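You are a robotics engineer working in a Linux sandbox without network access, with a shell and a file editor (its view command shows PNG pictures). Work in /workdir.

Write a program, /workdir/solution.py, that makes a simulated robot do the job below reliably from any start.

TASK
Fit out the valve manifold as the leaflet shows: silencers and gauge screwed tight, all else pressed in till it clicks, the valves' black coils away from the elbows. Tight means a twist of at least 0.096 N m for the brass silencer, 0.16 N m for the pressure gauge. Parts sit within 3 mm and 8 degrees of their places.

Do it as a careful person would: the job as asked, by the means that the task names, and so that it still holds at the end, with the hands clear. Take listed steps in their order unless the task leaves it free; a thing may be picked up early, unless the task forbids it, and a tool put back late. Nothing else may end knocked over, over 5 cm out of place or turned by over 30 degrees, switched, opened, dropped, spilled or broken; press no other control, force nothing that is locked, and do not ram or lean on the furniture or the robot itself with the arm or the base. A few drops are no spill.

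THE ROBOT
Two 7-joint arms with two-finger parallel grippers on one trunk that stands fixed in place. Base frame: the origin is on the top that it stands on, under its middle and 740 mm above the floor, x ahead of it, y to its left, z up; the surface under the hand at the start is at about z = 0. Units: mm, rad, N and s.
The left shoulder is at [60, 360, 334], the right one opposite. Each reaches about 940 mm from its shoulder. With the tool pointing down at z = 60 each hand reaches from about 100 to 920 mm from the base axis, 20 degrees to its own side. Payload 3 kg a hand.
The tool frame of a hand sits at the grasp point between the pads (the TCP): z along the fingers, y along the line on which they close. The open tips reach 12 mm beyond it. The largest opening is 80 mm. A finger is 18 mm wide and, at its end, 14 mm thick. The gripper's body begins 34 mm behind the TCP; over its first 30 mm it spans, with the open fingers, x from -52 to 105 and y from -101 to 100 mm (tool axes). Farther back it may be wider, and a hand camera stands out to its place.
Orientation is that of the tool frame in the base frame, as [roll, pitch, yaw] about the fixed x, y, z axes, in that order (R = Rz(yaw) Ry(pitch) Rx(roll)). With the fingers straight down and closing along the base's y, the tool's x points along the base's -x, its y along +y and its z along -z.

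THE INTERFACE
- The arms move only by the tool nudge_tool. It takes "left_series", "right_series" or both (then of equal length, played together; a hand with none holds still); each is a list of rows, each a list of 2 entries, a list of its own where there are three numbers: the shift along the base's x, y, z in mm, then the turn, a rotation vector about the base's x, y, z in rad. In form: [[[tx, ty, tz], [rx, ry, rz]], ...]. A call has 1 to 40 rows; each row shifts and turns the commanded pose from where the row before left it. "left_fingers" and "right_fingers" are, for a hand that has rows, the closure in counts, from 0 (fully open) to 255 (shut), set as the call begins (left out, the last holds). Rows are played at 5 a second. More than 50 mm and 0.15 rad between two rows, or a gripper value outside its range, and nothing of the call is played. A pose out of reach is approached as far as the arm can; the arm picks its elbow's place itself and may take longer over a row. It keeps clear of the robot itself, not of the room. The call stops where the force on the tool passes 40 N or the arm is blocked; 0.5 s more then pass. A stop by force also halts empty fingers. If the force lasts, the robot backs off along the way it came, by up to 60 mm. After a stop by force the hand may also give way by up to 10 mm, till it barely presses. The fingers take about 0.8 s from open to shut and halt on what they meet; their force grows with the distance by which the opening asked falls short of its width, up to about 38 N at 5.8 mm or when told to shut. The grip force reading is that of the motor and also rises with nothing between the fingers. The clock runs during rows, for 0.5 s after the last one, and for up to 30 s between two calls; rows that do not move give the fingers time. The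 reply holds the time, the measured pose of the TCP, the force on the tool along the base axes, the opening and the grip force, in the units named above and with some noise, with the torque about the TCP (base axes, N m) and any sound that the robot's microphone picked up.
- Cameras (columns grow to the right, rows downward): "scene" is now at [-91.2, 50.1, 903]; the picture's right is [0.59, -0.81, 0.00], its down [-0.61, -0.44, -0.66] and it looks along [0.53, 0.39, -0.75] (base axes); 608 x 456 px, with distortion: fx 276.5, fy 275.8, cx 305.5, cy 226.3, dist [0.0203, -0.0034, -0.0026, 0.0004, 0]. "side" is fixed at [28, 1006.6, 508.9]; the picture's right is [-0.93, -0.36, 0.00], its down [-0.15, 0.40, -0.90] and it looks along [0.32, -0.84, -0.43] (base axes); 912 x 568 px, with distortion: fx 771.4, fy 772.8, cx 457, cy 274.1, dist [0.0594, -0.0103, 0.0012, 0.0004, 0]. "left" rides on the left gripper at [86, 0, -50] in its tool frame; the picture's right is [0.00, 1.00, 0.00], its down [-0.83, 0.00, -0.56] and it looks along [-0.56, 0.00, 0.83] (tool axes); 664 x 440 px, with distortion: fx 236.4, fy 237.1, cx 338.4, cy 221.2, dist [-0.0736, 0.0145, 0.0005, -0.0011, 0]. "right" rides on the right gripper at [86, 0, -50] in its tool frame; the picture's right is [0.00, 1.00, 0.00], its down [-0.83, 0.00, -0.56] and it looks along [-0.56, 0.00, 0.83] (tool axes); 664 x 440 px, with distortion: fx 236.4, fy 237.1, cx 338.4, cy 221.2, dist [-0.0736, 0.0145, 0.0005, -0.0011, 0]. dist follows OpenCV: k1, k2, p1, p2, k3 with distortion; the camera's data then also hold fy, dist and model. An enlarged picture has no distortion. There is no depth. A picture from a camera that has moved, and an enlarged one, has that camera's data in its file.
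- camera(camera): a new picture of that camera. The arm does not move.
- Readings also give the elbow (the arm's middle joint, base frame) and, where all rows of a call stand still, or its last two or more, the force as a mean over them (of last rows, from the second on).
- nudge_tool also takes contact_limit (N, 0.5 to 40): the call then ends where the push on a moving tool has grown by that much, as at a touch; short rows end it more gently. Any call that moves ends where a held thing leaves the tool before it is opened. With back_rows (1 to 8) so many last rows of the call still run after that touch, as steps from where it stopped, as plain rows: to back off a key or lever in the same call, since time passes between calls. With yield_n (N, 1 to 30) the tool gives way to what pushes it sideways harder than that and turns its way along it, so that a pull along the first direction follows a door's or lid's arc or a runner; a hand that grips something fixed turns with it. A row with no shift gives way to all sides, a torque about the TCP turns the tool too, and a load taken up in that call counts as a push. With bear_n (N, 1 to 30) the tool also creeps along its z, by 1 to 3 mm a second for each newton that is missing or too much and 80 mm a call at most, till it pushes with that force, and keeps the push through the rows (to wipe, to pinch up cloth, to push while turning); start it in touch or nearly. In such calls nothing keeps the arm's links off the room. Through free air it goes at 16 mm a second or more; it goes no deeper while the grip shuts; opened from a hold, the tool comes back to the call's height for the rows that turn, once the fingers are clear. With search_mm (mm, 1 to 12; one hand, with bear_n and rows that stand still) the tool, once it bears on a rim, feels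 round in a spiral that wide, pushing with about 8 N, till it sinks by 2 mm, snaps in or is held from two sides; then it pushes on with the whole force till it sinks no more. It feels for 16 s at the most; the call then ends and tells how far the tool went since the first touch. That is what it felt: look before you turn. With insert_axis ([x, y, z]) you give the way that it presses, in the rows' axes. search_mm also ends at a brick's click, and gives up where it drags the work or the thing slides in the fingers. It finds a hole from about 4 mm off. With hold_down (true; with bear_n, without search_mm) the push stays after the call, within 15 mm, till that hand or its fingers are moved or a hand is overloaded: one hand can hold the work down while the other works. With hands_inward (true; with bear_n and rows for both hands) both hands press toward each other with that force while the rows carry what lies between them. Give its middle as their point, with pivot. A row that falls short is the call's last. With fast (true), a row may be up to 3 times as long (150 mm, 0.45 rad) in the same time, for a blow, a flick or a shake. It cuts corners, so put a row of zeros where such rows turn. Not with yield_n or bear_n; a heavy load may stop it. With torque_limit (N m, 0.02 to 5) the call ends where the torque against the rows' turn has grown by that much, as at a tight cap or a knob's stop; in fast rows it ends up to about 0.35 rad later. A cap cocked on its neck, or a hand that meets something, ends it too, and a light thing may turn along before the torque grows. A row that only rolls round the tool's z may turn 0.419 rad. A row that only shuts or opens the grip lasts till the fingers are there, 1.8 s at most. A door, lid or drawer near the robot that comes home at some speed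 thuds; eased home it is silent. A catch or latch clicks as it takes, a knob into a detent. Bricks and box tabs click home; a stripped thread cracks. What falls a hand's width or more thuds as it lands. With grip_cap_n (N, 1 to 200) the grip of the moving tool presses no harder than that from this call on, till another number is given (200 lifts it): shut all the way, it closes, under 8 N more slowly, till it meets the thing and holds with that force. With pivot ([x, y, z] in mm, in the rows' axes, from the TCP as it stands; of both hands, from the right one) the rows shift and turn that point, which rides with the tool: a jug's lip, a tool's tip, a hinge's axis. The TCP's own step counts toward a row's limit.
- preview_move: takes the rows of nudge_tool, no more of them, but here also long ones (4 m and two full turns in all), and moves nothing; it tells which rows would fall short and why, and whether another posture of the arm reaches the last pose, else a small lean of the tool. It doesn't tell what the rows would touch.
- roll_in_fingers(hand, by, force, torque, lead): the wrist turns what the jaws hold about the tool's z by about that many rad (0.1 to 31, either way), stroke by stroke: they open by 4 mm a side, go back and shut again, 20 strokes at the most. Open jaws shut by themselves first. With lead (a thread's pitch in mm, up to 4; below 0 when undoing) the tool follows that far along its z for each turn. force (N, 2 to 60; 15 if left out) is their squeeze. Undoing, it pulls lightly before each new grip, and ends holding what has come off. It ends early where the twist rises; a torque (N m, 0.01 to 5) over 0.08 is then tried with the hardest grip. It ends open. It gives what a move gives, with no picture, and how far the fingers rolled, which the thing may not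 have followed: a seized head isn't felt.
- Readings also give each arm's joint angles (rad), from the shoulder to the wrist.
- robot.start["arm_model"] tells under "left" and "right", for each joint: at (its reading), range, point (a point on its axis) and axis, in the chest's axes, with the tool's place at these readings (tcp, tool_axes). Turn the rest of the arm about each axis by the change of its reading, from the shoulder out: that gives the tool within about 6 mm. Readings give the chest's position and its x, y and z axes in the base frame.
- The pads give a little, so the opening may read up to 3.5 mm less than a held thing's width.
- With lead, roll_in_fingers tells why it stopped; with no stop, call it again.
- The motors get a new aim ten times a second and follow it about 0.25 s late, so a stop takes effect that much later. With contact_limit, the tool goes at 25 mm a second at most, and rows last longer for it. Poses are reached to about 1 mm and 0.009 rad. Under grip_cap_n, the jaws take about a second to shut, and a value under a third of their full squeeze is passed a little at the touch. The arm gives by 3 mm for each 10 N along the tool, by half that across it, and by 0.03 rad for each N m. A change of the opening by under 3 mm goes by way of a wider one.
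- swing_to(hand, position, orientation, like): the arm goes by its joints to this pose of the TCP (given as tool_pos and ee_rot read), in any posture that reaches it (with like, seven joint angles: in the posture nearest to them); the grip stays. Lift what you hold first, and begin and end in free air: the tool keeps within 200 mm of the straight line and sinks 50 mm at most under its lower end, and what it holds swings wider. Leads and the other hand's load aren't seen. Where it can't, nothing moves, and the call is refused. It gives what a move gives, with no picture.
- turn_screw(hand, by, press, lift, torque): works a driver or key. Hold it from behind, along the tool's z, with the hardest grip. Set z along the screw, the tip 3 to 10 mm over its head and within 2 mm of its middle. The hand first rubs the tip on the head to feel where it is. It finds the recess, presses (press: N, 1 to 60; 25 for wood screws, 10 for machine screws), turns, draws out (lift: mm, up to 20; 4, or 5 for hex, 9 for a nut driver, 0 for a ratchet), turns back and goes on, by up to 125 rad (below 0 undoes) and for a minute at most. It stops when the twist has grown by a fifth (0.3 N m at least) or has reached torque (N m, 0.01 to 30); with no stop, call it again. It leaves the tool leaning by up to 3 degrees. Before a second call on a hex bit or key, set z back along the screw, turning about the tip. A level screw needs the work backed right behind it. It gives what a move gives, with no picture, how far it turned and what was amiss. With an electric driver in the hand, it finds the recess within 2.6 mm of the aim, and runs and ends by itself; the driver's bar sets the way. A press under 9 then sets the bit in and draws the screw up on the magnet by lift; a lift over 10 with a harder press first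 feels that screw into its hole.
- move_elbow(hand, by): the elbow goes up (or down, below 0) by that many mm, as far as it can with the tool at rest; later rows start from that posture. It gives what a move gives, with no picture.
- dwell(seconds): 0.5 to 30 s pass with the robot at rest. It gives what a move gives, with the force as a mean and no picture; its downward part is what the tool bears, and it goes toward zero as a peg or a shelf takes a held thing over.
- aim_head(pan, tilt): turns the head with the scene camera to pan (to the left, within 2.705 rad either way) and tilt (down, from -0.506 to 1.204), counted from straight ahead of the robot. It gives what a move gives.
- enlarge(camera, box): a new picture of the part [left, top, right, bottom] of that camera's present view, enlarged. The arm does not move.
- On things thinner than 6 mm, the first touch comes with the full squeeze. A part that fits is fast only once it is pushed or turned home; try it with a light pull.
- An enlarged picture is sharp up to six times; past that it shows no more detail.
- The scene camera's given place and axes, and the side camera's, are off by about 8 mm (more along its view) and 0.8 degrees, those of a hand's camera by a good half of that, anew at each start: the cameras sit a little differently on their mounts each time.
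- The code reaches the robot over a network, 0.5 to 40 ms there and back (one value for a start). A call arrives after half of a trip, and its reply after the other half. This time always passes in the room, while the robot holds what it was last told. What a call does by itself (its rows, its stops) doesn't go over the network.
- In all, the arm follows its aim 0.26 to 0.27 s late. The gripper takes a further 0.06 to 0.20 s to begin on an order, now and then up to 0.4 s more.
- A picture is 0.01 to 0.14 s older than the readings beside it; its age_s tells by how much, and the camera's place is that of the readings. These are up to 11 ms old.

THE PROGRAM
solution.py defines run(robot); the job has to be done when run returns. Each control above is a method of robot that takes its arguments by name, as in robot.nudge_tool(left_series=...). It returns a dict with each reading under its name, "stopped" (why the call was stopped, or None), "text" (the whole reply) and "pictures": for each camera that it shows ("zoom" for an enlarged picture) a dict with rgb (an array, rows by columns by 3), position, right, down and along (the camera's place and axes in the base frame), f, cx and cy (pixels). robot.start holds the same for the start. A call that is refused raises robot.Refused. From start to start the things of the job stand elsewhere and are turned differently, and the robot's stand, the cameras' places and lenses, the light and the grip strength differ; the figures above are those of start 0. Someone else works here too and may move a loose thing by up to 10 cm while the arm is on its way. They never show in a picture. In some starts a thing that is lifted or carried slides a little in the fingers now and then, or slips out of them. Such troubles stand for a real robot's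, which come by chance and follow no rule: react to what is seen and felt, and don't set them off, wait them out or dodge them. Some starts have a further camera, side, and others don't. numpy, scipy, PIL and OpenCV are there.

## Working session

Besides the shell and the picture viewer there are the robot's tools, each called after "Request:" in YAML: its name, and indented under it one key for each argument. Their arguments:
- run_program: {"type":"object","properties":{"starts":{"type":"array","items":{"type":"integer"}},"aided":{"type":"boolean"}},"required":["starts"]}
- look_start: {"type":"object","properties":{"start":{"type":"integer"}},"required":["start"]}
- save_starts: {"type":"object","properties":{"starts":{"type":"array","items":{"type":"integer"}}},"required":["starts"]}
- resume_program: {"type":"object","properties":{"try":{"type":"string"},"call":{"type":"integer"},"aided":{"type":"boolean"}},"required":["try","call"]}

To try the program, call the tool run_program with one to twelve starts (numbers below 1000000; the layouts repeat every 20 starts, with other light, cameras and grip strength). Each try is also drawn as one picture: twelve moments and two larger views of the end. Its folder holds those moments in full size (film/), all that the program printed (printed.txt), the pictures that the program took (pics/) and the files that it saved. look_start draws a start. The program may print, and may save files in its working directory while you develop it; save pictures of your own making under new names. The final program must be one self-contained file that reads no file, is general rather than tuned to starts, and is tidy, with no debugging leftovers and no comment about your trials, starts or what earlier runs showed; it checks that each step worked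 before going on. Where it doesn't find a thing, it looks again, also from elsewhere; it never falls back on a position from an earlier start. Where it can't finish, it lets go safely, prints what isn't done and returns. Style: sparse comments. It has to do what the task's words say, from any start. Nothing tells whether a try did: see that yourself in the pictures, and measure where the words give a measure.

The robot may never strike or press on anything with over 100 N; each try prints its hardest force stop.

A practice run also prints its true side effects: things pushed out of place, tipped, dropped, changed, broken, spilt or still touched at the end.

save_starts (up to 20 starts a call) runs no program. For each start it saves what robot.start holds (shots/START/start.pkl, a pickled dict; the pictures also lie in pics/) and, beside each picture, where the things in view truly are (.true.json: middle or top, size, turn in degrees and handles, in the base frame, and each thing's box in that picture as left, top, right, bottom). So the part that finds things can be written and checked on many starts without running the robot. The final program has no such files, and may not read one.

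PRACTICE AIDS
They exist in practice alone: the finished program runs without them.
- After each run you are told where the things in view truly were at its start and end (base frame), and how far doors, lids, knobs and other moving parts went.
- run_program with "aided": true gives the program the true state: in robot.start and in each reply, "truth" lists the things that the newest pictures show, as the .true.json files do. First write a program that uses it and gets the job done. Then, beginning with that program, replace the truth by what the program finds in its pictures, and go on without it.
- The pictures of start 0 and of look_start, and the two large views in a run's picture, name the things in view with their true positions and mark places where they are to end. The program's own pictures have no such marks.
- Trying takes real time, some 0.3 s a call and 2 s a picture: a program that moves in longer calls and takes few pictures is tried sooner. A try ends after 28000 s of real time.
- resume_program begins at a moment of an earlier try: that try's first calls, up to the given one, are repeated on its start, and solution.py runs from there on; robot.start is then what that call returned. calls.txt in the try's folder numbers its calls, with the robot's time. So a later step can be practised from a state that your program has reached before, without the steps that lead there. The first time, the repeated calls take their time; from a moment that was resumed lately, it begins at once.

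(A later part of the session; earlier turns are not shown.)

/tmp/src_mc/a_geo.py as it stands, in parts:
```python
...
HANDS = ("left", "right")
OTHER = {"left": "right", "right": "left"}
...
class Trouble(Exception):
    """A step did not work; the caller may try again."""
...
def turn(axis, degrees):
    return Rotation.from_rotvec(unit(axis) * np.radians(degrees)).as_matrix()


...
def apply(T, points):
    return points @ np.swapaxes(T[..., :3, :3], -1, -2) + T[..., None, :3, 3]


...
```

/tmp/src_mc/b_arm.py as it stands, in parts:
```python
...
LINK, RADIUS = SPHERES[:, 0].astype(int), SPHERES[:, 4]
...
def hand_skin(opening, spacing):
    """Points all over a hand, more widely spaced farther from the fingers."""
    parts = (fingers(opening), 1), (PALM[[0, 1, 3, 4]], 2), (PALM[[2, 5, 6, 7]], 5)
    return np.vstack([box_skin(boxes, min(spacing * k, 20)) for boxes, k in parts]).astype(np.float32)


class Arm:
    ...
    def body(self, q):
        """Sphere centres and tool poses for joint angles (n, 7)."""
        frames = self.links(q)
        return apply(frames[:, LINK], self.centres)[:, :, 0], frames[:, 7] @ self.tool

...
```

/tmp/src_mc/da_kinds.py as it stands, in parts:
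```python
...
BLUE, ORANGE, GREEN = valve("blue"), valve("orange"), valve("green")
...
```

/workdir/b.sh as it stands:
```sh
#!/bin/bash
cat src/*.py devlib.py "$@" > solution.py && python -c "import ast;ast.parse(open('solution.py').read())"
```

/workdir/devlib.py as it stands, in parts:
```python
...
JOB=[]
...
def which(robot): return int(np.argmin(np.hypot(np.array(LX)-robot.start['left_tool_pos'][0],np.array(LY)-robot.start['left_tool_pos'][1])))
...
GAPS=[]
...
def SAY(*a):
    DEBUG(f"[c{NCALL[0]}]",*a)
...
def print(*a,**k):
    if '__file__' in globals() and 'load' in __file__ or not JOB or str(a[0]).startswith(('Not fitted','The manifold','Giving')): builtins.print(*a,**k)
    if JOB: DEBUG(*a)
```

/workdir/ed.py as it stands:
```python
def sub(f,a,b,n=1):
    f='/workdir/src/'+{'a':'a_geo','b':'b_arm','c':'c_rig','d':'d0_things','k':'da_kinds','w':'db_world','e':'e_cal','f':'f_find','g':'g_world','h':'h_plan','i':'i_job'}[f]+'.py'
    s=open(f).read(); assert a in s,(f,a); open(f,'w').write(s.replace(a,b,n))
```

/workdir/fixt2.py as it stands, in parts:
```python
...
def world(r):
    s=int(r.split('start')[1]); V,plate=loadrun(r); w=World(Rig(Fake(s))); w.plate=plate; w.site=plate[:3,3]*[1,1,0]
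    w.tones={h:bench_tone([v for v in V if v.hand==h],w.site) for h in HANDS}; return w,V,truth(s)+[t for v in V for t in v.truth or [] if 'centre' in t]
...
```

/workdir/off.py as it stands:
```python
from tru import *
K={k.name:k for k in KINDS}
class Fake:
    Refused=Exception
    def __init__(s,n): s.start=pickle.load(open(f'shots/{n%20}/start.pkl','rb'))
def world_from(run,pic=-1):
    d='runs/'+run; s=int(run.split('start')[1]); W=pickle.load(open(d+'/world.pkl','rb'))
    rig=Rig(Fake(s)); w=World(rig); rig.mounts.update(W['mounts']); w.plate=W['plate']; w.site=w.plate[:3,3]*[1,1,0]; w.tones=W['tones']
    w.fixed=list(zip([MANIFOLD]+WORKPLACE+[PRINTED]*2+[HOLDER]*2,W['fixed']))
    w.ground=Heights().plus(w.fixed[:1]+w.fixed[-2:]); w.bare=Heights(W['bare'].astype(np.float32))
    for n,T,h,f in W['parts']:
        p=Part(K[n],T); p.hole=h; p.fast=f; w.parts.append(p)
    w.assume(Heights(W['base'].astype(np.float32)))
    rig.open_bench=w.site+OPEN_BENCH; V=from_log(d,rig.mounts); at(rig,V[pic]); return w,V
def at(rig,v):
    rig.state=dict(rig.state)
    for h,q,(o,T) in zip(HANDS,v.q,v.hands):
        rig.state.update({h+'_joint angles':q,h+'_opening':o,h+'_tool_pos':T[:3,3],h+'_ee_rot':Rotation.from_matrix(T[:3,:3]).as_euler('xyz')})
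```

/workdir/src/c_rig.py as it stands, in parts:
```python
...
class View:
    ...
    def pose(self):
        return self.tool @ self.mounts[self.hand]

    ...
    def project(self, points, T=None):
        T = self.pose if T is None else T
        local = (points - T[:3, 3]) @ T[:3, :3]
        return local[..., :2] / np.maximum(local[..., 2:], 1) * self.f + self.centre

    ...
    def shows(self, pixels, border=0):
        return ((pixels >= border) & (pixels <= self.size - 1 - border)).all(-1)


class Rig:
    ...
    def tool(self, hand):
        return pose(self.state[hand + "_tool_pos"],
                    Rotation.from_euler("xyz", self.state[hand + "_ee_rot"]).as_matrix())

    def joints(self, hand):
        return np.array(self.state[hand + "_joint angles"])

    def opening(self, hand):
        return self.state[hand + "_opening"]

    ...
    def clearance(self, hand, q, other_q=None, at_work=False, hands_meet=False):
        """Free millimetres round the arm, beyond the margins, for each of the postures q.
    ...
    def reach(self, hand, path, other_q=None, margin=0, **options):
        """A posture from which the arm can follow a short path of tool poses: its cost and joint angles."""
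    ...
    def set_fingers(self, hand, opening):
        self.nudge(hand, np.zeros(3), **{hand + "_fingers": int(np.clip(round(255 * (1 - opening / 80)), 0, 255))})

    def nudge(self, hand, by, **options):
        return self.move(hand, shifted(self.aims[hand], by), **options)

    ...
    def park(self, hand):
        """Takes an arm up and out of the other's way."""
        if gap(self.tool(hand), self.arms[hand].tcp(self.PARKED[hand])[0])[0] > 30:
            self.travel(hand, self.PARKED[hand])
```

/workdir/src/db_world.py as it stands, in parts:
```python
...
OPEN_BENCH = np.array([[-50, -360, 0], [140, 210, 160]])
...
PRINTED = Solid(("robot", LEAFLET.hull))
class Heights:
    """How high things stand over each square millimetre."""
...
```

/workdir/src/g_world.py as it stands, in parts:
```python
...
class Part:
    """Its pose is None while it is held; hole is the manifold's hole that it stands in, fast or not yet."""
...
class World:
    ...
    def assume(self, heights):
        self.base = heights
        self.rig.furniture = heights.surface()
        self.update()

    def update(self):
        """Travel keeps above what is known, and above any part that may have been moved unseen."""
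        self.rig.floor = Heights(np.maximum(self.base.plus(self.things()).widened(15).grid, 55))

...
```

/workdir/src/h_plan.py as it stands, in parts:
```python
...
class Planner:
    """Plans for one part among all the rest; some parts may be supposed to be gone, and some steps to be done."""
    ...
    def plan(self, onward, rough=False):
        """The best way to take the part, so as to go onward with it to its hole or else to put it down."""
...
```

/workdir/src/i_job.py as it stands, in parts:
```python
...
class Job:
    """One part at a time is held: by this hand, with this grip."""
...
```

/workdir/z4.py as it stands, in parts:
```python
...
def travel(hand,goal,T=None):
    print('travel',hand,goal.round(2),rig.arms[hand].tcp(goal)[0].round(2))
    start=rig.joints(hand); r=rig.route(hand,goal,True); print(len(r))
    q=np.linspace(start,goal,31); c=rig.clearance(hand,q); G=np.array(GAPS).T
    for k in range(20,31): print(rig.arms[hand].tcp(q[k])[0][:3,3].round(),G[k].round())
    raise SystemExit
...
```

View /tmp/a.png

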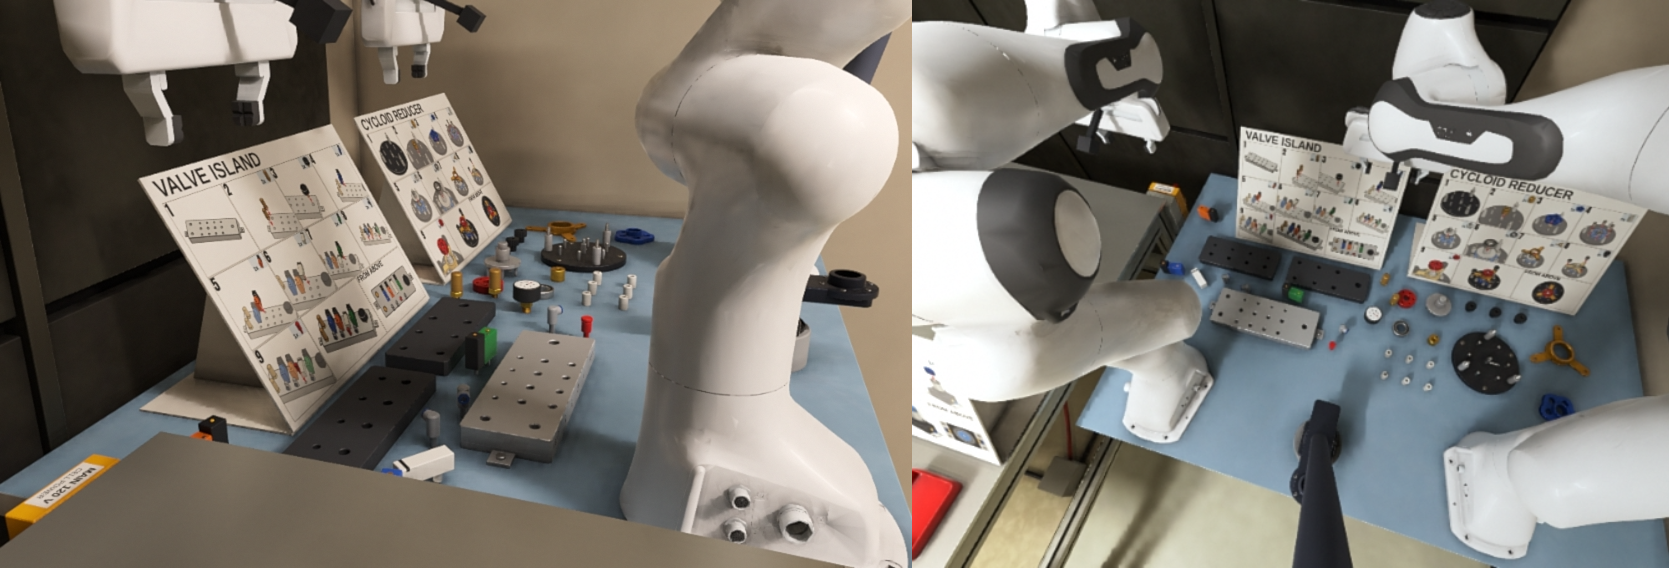

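```bash
cd /workdir; python - <<'EOF'
from ed import sub
sub('c','''        arm, half = self.arms[hand], (self.joints(hand) + q) / 2
''','''        arm, half = self.arms[hand], (self.joints(hand) + q) / 2
        began = self.joints(hand)  # DEV
''')
sub('c','''                if reply["stopped"]:
                    raise Trouble(reply["stopped"])
''','''                if reply["stopped"]:
                    SAY("SWINGSTOP", hand, began.round(3).tolist(), q.round(3).tolist(), self.joints(hand).tolist(), self.joints(OTHER[hand]).tolist())  # DEV
                    raise Trouble(reply["stopped"])
''')
EOF
cat > m_swing.py <<'EOF'

def run(robot):
    job=Job(robot); JOB.append(job); rig,w=job.rig,job.world
    lay=which(robot); W=pickle.load(open('/workdir/runs/'+{15:'034_start75',9:'029_start49'}[lay]+'/world.pkl','rb'))
    w.plate=W['plate']; w.site=w.plate[:3,3]*[1,1,0]; rig.open_bench=w.site+OPEN_BENCH
    w.bare=Heights(W['bare'].astype(np.float32)); w.assume(Heights(W['base'].astype(np.float32))); w.known=w.base
    for hand in HANDS: rig.nudge(hand,(370-rig.tool(hand)[2,3])*Z)
    for hand in HANDS: rig.park(hand)
    if lay==15:
        goal=np.array([0.55,0.37,0.04,2,0.43,1.25,-1.84]); rig.set_fingers('left',65)
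    else:
        R=turn(Z,-150); p=Part(GREEN,pose([571.2,467.1,26.5]-R@GREEN.middle,R)); w.parts=[p]; w.update()
        v=Planner(w,p).plan(False,True); goal=rig.reach('left',v.path)[1]; rig.set_fingers('left',39); SAY('visit',v.path[0],goal)
    for k in range(14):
        try:
            rig.travel('left',goal); SAY('there',k)
        except Trouble as t: SAY('TROUBLE',t)
        try: rig.park('left')
        except Trouble as t: SAY('TROUBLE back',t)
EOF
./b.sh m_swing.py
```

```text
(no output)
```

Request:
run_program:
  starts: [15,9]
  aided: true

```text
start 15: the program ran to its end; ended at 162 s after 70 calls; force stops 0; side effects: none; picture: runs/035_start15/film.png
truly, at the start (base frame, mm): blue valve middle [312.0, 480.0, 27.0], turned 10.0 degrees; orange valve middle [511.0, 459.0, 27.0], turned 170.0 degrees; green valve middle [330.0, 150.0, 27.0], turned -8.0 degrees; blanking module middle [307.0, 403.0, 15.0], turned -39.0 degrees; elbow connector middle [312.0, 273.0, 19.0], turned -160.0 degrees; elbow connector middle [325.0, 335.0, 19.0], turned 44.0 degrees; elbow connector middle [270.0, 4.0, 19.0], turned -28.0 degrees; stop plug middle [222.0, 20.0, 17.0], turned 18.0 degrees; brass silencer middle [438.0, -72.0, 23.0], turned -84.0 degrees; brass silencer middle [386.0, -105.0, 23.0], turned 104.0 degrees; pressure gauge middle [324.0, -59.0, 22.0], turned 20.0 degrees; leaflet middle [569.0, 155.0, 133.0], turned -89.0 degrees; fitting holder middle [405.0, 75.0, 10.0], turned -90.0 degrees; output flange middle [407.0, -135.0, 7.0], turned -85.0 degrees; third main switch middle [571.0, 592.0, 8.0], turned to 90.0 degrees (shut 0.0, open 90.0); pin carrier middle [405.0, -215.0, 29.0], turned -75.0 degrees
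truly, at the end (base frame, mm): blue valve middle [312.0, 480.0, 27.0], turned 10.0 degrees; orange valve middle [511.0, 459.0, 27.0], turned 170.0 degrees; green valve middle [330.0, 150.0, 27.0], turned -8.0 degrees; blanking module middle [307.0, 403.0, 15.0], turned -39.0 degrees; elbow connector middle [312.0, 273.0, 19.0], turned -160.0 degrees; elbow connector middle [325.0, 335.0, 19.0], turned 44.0 degrees; elbow connector middle [270.0, 4.0, 19.0], turned -28.0 degrees; stop plug middle [222.0, 20.0, 17.0], turned 18.0 degrees; brass silencer middle [438.0, -72.0, 23.0], turned -84.0 degrees; brass silencer middle [386.0, -105.0, 23.0], turned 104.0 degrees; pressure gauge middle [324.0, -59.0, 22.0], turned 20.0 degrees
truly, parts that move: third main switch turns from 0 (shut) to 90 (open) degrees: 90 at the start, 90 to 90 on the way, 90 at the end

start 9: the program ran to its end; ended at 168 s after 72 calls; force stops 0; side effects: none; picture: runs/035_start9/film.png
truly, at the start (base frame, mm): blue valve middle [455.0, 299.0, 35.0], turned -90.0 degrees; orange valve middle [417.0, 481.0, 27.0], turned -63.0 degrees; green valve middle [571.0, 467.0, 27.0], turned 120.0 degrees; blanking module middle [248.0, 429.0, 15.0], turned -93.0 degrees; elbow connector middle [377.0, 302.0, 19.0], turned -106.0 degrees; elbow connector middle [300.0, -6.0, 19.0], turned -88.0 degrees; elbow connector middle [559.0, -73.0, 19.0], turned -24.0 degrees; stop plug middle [388.0, 375.0, 17.0], turned 156.0 degrees; brass silencer middle [374.0, 113.0, 23.0], turned 27.0 degrees; brass silencer middle [429.0, -78.0, 23.0], turned 91.0 degrees; pressure gauge middle [371.0, 204.0, 17.0], turned -49.0 degrees; leaflet middle [609.0, 203.0,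 133.0], turned -90.0 degrees; valve holder middle [455.0, 325.0, 10.0], turned -90.0 degrees; fitting holder middle [455.0, 75.0, 10.0], turned -90.0 degrees; output flange middle [460.0, -120.0, 7.0], turned -90.0 degrees; third main switch middle [621.0, 592.0, 8.0], turned to 90.0 degrees (shut 0.0, open 90.0)
truly, at the end (base frame, mm): blue valve middle [455.0, 299.0, 35.0], turned -90.0 degrees; orange valve middle [417.0, 481.0, 27.0], turned -63.0 degrees; green valve middle [571.0, 467.0, 27.0], turned 120.0 degrees; blanking module middle [248.0, 429.0, 15.0], turned -93.0 degrees; elbow connector middle [377.0, 302.0, 19.0], turned -106.0 degrees; elbow connector middle [300.0, -6.0, 19.0], turned -88.0 degrees; elbow connector middle [559.0, -73.0, 19.0], turned -24.0 degrees; stop plug middle [388.0, 375.0, 17.0], turned 156.0 degrees; brass silencer middle [374.0, 113.0, 23.0], turned 27.0 degrees; brass silencer middle [429.0, -78.0, 23.0], turned 91.0 degrees; pressure gauge middle [371.0, 204.0, 17.0], turned -49.0 degrees
truly, parts that move: third main switch turns from 0 (shut) to 90 (open) degrees: 90 at the start, 90 to 90 on the way, 90 at the end
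```

```bash
cd /workdir; grep -v there runs/035_start9/debug.txt | cut -c1-200 | head; cat > m_state.py <<'EOF'

def run(robot):
    s=robot.start
    builtins.print({k:v for k,v in s.items() if k not in('pictures','arm_model','truth')})
EOF
./b.sh m_state.py; sed -n 322,328p runs/029_start49/calls.txt
```

```text
12 #0 [c6] visit [[ -0.88   0.34   0.32 555.13]
 [  0.32   0.94  -0.12 458.28]
 [ -0.34   0.    -0.94 106.7 ]
 [  0.     0.     0.     1.  ]] [-0.14  0.27  0.03  2.47  1.    0.17 -1.44]
322 854.0 s enlarge
323 861.9 s nudge_tool
324 866.3 s swing_to
325 869.3 s swing_to
326 870.4 s swing_to
327 878.3 s nudge_tool
328 879.7 s swing_to
```

Request:
resume_program:
  try: "034_start75"
  call: 476
  aided: true

```text
start 75: the program ran to its end; ended at 1284 s after 0 calls; force stops 1, the hardest at 40 N; side effects: air elbow2 is still touched; picture: runs/036_start75/film.png
truly, at the start (base frame, mm): blue valve middle [312.0, 480.0, 27.0], turned 10.0 degrees; orange valve middle [511.0, 459.0, 27.0], turned 170.0 degrees; green valve middle [330.0, 150.0, 27.0], turned -8.0 degrees; blanking module middle [307.0, 404.0, 15.0], turned -39.0 degrees; elbow connector middle [312.0, 273.0, 19.0], turned -160.0 degrees; elbow connector middle [325.0, 335.0, 19.0], turned 44.0 degrees; elbow connector middle [270.0, 4.0, 19.0], turned -28.0 degrees; stop plug middle [222.0, 20.0, 17.0], turned 18.0 degrees; brass silencer middle [438.0, -72.0, 23.0], turned -84.0 degrees; brass silencer middle [386.0, -105.0, 23.0], turned 104.0 degrees; pressure gauge middle [324.0, -59.0, 22.0], turned 20.0 degrees; leaflet middle [569.0, 155.0, 133.0], turned -89.0 degrees; valve holder middle [405.0, 325.0, 10.0], turned -90.0 degrees; fitting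 holder middle [405.0, 75.0, 10.0], turned -90.0 degrees; third main switch middle [570.0, 593.0, 8.0], turned to 90.0 degrees (shut 0.0, open 90.0); output flange middle [407.0, -135.0, 7.0], turned -85.0 degrees
truly, at the end (base frame, mm): blue valve middle [264.0, 263.0, 41.0], turned -90.0 degrees; orange valve middle [264.0, 227.0, 41.0], turned -90.0 degrees; green valve middle [264.0, 155.0, 41.0], turned -90.0 degrees; blanking module middle [264.0, 191.0, 29.0], turned -90.0 degrees; elbow connector middle [312.0, 273.0, 19.0], turned -160.0 degrees; elbow connector middle [325.0, 335.0, 19.0], turned 44.0 degrees; elbow connector middle [270.0, 3.0, 85.0], turned -28.0 degrees; stop plug middle [222.0, 20.0, 17.0], turned 18.0 degrees; brass silencer middle [224.0, 309.0, 41.0], turned 86.0 degrees; brass silencer middle [276.0, 309.0, 41.0], turned 65.0 degrees; pressure gauge middle [250.0, 97.0, 39.0], turned 121.0 degrees; ring roller middle [245.0, -115.0, 10.0], turned -90.0 degrees; fitting holder middle [401.0, 74.0, 10.0], turned -91.0 degrees; ring roller middle [190.0, -115.0, 10.0], turned -90.0 degrees; ball bearing middle [320.0, -135.0, 6.0], turned -90.0 degrees; ring roller middle [245.0, -165.0, 10.0], turned -90.0 degrees
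truly, parts that move: third main switch turns from 0 (shut) to 90 (open) degrees: 90 at the start, 90 to 90 on the way, 90 at the end
{'stopped': 'stopped (left hand): the force on the tool passed its limit at 40 N (the readings are from after the stop); the commanded pose is now the measured one', 'text': 'time: 1283.7\nleft_tool_pos: [489.3, -2.0, 258.8]\nleft_ee_rot: [-2.833, 0.405, 1.061]\nleft_contact_force: [0.6, 0.7, 0.3]\nleft_wrist_torque: [-0.01, 0.0, -0.01]\nleft_opening: 64.7\nleft_gripper_force: 0.2\nleft_joint angles: [0.545, 0.283, 0.03, 1.874, 0.41, 1.314, -1.744]\nleft_elbow: [203.1, 272.0, 615.0]\nright_tool_pos: [272.1, 6.2, 99.1]\nright_ee_rot: [3.133, -0.002, 1.047]\nright_contact_force: [0.2, -0.4, 0.7]\nright_wrist_torque: [-0.03, 0.07, 0.01]\nright_opening: 13.3\nright_gripper_force: 22.2\nright_joint angles: [0.963, 0.131, 0.077, 2.653, -0.052, 0.356, -3.1]\nright_elbow: [124.6, -254.9, 635.2]\nchest position: [-0.1, -0.0, 333.8]\nchest axes: [[1.0, 0.0, 0.0], [0.0, 1.0, 0.0], [0.0, 0.0, 1.0]]\nhead pan, tilt: [0.346, 1.061]\nstops so far: 1, the hardest at 40 N\nstopped (left hand): the force on the tool passed its limit at 40 N (the readings are from after the stop); the commanded pose is now the measured one', 'time': 1283.7, 'left_tool_pos': [489.3, -2.0, 258.8], 'left_ee_rot': [-2.833, 0.405, 1.061], 'left_contact_force': [0.6, 0.7, 0.3], 'left_wrist_torque': [-0.01, 0.0, -0.01], 'left_opening': 64.7, 'left_gripper_force': 0.2, 'left_joint angles': [0.545, 0.283, 0.03, 1.874, 0.41, 1.314, -1.744], 'left_elbow': [203.1, 272.0, 615.0], 'right_tool_pos': [272.1, 6.2, 99.1], 'right_ee_rot': [3.133, -0.002, 1.047], 'right_contact_force': [0.2, -0.4, 0.7], 'right_wrist_torque': [-0.03, 0.07, 0.01], 'right_opening': 13.3, 'right_gripper_force': 22.2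, 'right_joint angles': [0.963, 0.131, 0.077, 2.653, -0.052, 0.356, -3.1], 'right_elbow': [124.6, -254.9, 635.2], 'chest position': [-0.1, -0.0, 333.8], 'chest axes': [[1.0, 0.0, 0.0], [0.0, 1.0, 0.0], [0.0, 0.0, 1.0]], 'head pan, tilt': [0.346, 1.061], 'stops so far': '1, the hardest at 40 N', 'stopped (left hand)': 'the force on the tool passed its limit at 40 N (the readings are from after the stop); the commanded pose is now the measured one'}
```

View /workdir/runs/036_start75/film.png

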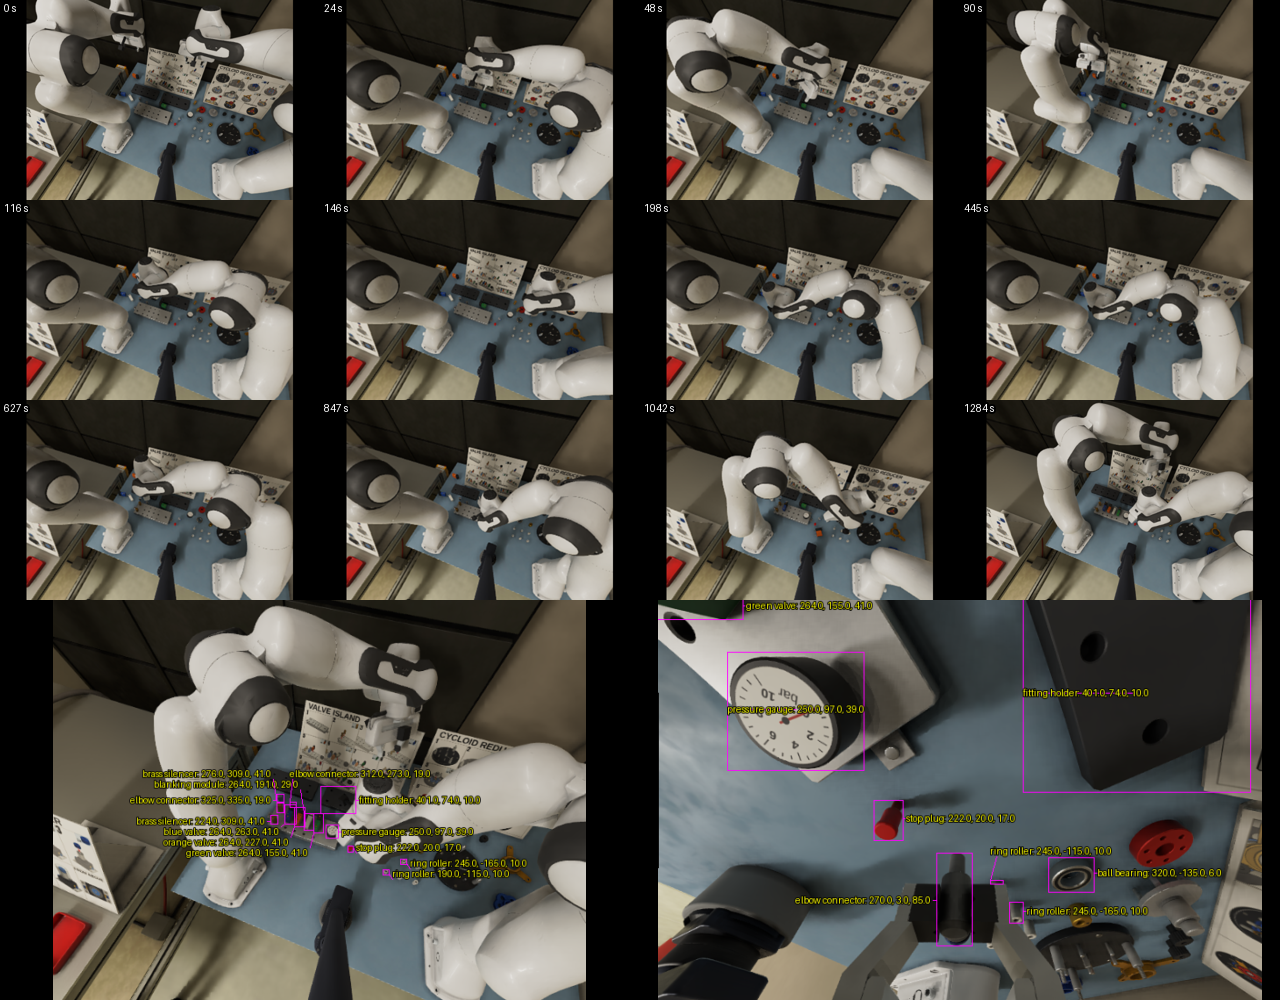

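```bash
cd /workdir; cat > z5.py <<'EOF'
from off import *
w,V=world_from('034_start75',116); rig=w.rig
rig.state['right_joint angles']=[0.963, 0.131, 0.077, 2.653, -0.052, 0.356, -3.1]; rig.state['left_opening']=65
stop=np.array([0.545, 0.283, 0.03, 1.874, 0.41, 1.314, -1.744]); goal=np.array([0.55,0.37,0.04,2,0.43,1.25,-1.84])
arm=rig.arms['left']
for s in np.arange(0,-4.1,-0.5):
    q=(stop+s*(goal-stop))[None]; rig.clearance('left',q); c,t=arm.body(q); pts=apply(t,hand_skin(65,20))[0]
    k=(c[0,:,0]+RADIUS).argmax()
    print(s,t[0,:3,3].round(),np.array(GAPS)[:,0].round(),'hand max x',pts[pts[:,0].argmax()].round(),'link',c[0,k].round(),RADIUS[k])
for v in V[100:145:4]:
    print(v.tag,v.time,end='; ')
EOF
python z5.py
```

```text
0.0 [489.  -3. 259.] [202. 285. 459.  35. 134.  83. 193.  69.  67.] hand max x [641.   1. 350.] link [602.  42. 480.] 48.0
-0.5 [505.  -8. 308.] [206. 286. 462.  33. 163.  91. 234. 100.  98.] hand max x [652.   3. 407.] link [604.  45. 534.] 48.0
-1.0 [518. -10. 359.] [211. 287. 468.  36. 170. 108. 255. 139. 138.] hand max x [658.   7. 466.] link [601.  50. 589.] 48.0
-1.5 [526. -10. 410.] [215. 288. 477.  44. 170. 131. 258. 185. 180.] hand max x [659.  15. 525.] link [594.  57. 644.] 48.0
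-2.0 [530.  -7. 463.] [218. 288. 488.  55. 171. 159. 261. 238. 224.] hand max x [655.  26. 584.] link [582.  68. 698.] 48.0
-2.5 [530.  -1. 515.] [222. 289. 501.  72. 170. 189. 265. 298. 267.] hand max x [646.  39. 642.] link [565.  81. 751.] 48.0
-3.0 [525.   8. 568.] [225. 289. 516.  inf 169. 218. 268. 364. 309.] hand max x [633.  56. 700.] link [544.  96. 803.] 48.0
-3.5 [516.  19. 619.] [227. 289. 533.  inf 169. 229. 271. 436. 349.] hand max x [618.  33. 720.] link [519. 114. 853.] 48.0
-4.0 [503.  32. 670.] [230. 289. 552.  inf 170. 235. 274. 511. 390.] hand max x [602.  29. 719.] link [493. 108. 840.] 48.0
held 1097.0; held 1163.2; held 1175.0; held 1228.1; hover 1269.2; judge 1319.4; glance 1353.8; held 1392.5; hover 1427.7; judge 1473.8; glance 1503.7; review 1532.6; 
```

```bash
cd /workdir; cat > z6.py <<'EOF'
from off import *
w,V=world_from(sys.argv[1]); L=[T for s,T in w.fixed if s is PRINTED]; L=max(L,key=lambda T:T[1,3]); print(L[:3,3])
edge=np.vstack([apply(L,np.linspace([0,-210,0],[0,210,0],85))]+[apply(L,np.linspace([0,y,0],[193,y,265],60)) for y in(-210,210)]); ims=[]
for k,v in enumerate(V):
    p=v.project(edge); ok=v.shows(p,5)&((edge-v.pose[:3,3])@v.pose[:3,2]>50)
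    if ok.sum()>8:
        im=bgr(v)
        for a in p[ok]: cv2.circle(im,tuple(a.astype(int)),4,(0,0,255),-1)
        cv2.putText(im,f'{k} {v.tag} {v.time:.0f}',(10,50),0,1.6,(0,255,255),3); ims.append((k,cv2.resize(im,None,fx=.4,fy=.4,interpolation=cv2.INTER_AREA)))
print([k for k,_ in ims]); ims=[im for k,im in ims if k>int(sys.argv[2])]
ims=[ims[i] for i in np.unique(np.linspace(0,len(ims)-1,20).astype(int))]; ims+=[ims[0]*0]*(-len(ims)%5)
cv2.imwrite('/tmp/a.png',np.vstack([np.hstack(ims[i:i+5]) for i in range(0,len(ims),5)]))
EOF
python z6.py 034_start75 20
```

```text
[473.23 153.05   0.  ]
[1, 3, 5, 7, 14, 25, 27, 28, 29, 31, 56, 57, 59, 60, 61, 66, 68, 81, 84, 86, 104, 112, 114, 117, 124, 129, 133, 135, 138, 140]
```

View /tmp/a.png

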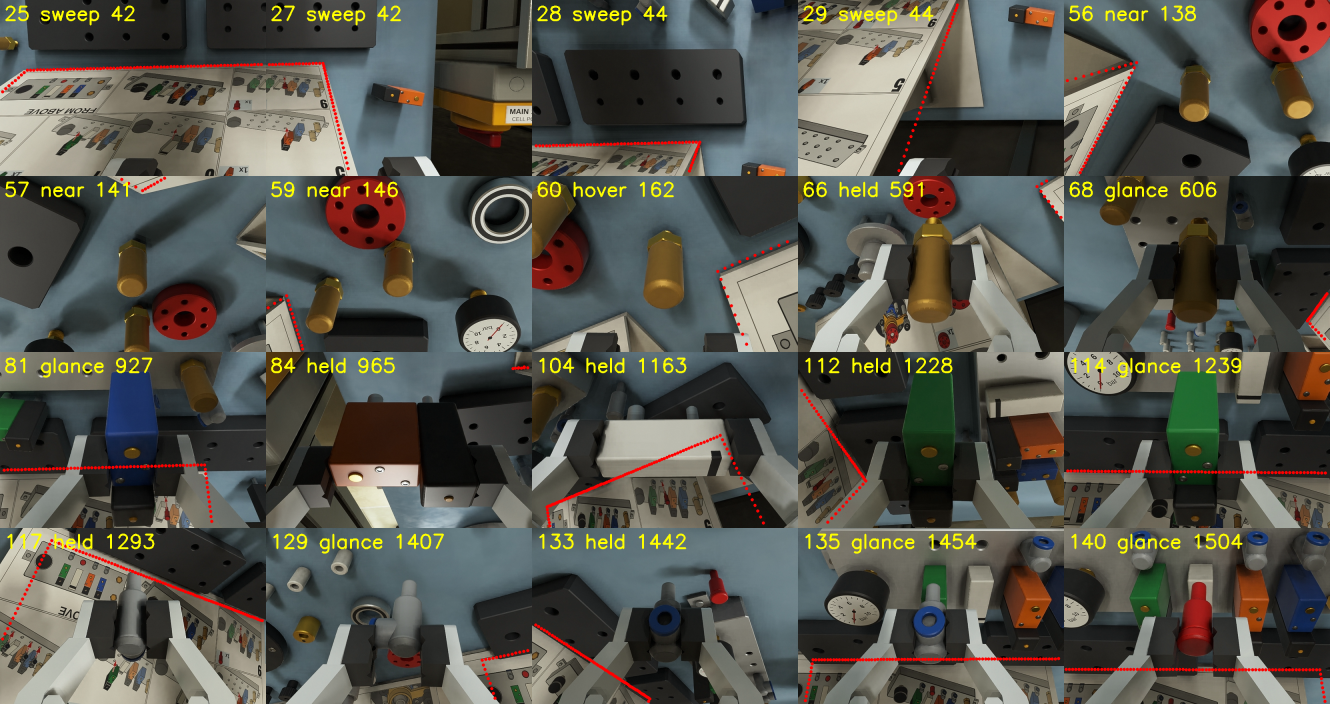

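```bash
cd /workdir; ls runs/036_start75/film runs/036_start75/pics | tail -16; python - <<'EOF'
import cv2,glob,numpy as np
f=sorted(glob.glob('runs/036_start75/film/*.png'))
ims=[cv2.imread(f[k]) for k in (9,11)]; print(ims[0].shape)
h,w=ims[0].shape[:2]
cv2.imwrite('/tmp/a.png',np.hstack([cv2.resize(i[:int(h*.6),int(w*.3):int(w*.8)],(660,int(660*h*.6/w/.5)),interpolation=cv2.INTER_CUBIC) for i in ims]))
EOF
```

```text
runs/036_start75/film:
00_0s.png
01_24s.png
02_48s.png
03_90s.png
04_116s.png
05_146s.png
06_198s.png
07_445s.png
08_627s.png
09_847s.png
10_1042s.png
11_1284s.png
(400, 640, 3)ls: cannot access 'runs/036_start75/pics': No such file or directory
```

View /tmp/a.png

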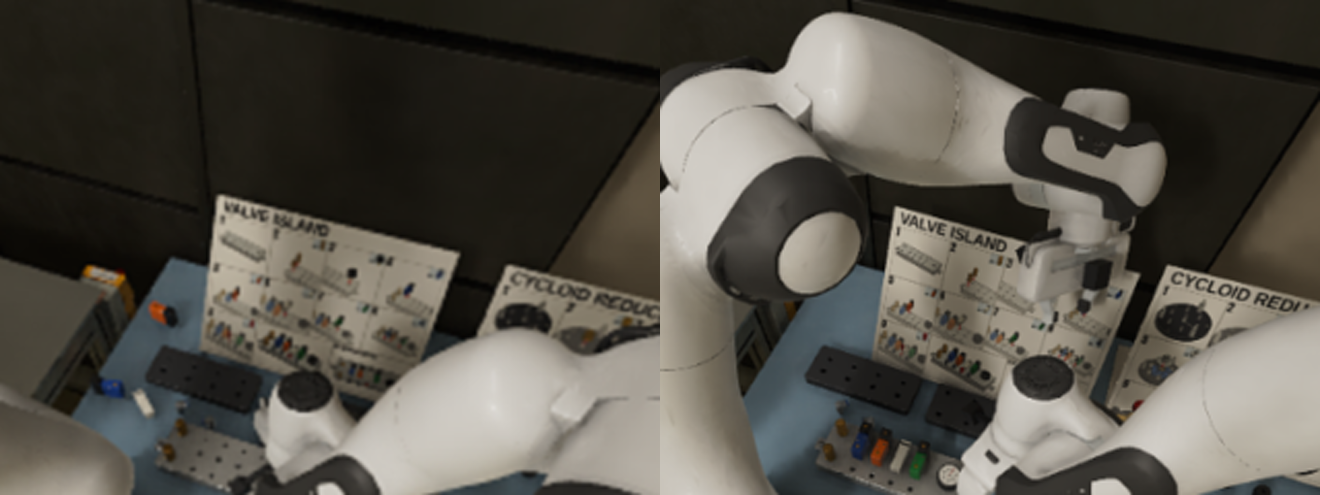

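```bash
cd /workdir; python - <<'EOF'
from ed import sub
sub('c','''        ends = np.minimum(self.clearance(hand, np.array([start, goal])) - 2, 0)

        def passable(a, b):
            q = np.linspace(a, b, int(np.abs(b - a).max() / 0.035) + 3)
            away = np.abs(q[:, None] - [start, goal]).max(2)
            need = np.minimum(ends + 150 * away, 8).min(1)
            return all((self.clearance(hand, q[k::4]) >= need[k::4]).all() for k in (2, 0, 1, 3)
                       if len(q) > k)
''','''        ends = {room: np.minimum(room(hand, np.array([start, goal])) - 2, 0) for room in (self.clearance, self.leeway)}

        def passable(a, b):
            q = np.linspace(a, b, int(np.abs(b - a).max() / 0.035) + 4)
            away = np.abs(q[:, None] - [start, goal]).max(2)
            return all((room(hand, q[k::4]) >= np.minimum(ends[room] + 150 * away[k::4], 8).min(1)).all()
                       for k in (2, 0, 1, 3) for room in ends)
''')
sub('c','''    def too_low(self, T, opening''','''    def leeway(self, hand, q):
        """Free millimetres from tall things, beyond what a swinging arm may depart from its line."""
        centres, tools = self.arms[hand].body(q)
        points = apply(tools, hand_skin(round(self.opening(hand)), 20)[::3])
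        links, skin = (self.furniture.query(p, distance_upper_bound=120)[0] for p in (centres[:, LINK >= 4], points))
        return np.minimum((links - RADIUS[LINK >= 4]).min(1) - 24, skin.min(1) - 36)

    def too_low(self, T, opening''')
EOF
(timeout 560 python mock.py 28 22 32 20 25 > /tmp/n0.txt 2>&1 &) ; timeout 560 python mock.py 37 29 56 21 33 34 > /tmp/n1.txt 2>&1; cat /tmp/n0.txt /tmp/n1.txt
```

```text
28 177s silr silrR put sill pass gaur blul pass oral put orar blar grel !no free way for the arm! grel elbr !no free way for the arm! elbr elbr !no free way for the arm! elbr !no free way for the arm! elbl put elbr elbl plur CARRY n68/938 far35 edge0 high35 near0 right0 []
22 154s silr sill put sill pass gaul pass blul pass orar blal pass grer elbr elbr elbrR put elbl pass !no free way for the arm! pass plurR put plul pass CARRY n70/978 far3 edge0 high0 near0 right0 []
32 221s sill blulA put sill gaur blur oral !no free way for the arm! oral !no free way for the arm! oral put oral blal grel elbr elbr put elbr elbrR put elbr plur put plul pass !no free way for the arm! pass !no free way for the arm! put plul pass CARRY n84/1160 far54 edge0 high45 near0 right0 []
37 109s silr silr gaur blur oral !no free way for the arm! oral !no free way for the arm! oral !no free way for the arm! oral !no free way for the arm! oral put orar blal put blar grel pass elbr elbr elblR put elbr plur CARRY n49/969 far9 edge1 high0 near0 right0 []
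29 83s silr silr gaul fasten blur oral blal grelR put grer elbr elbr elbrR !no free way for the arm! elblR put elbr plur CARRY n46/758 far67 edge0 high13 near0 right0 []
56 140s plurA put silr silr gaur blur orar blar grel !no free way for the arm! grel elbr elbr elbr plur CARRY n38/595 far27 edge0 high0 near1 right0 []
21 103s silr silr gaur blur oralR !no free way for the arm! oralR put oral blar put blar grel elbr elbr elblR put elbr plur CARRY n51/829 far102 edge4 high46 near0 right0 []
33 95s silr silr gaur blur oral pass blar grer elbr elbrR put elbl pass elblR put elbr plur CARRY n41/506 far6 edge0 high0 near0 right0 []
```

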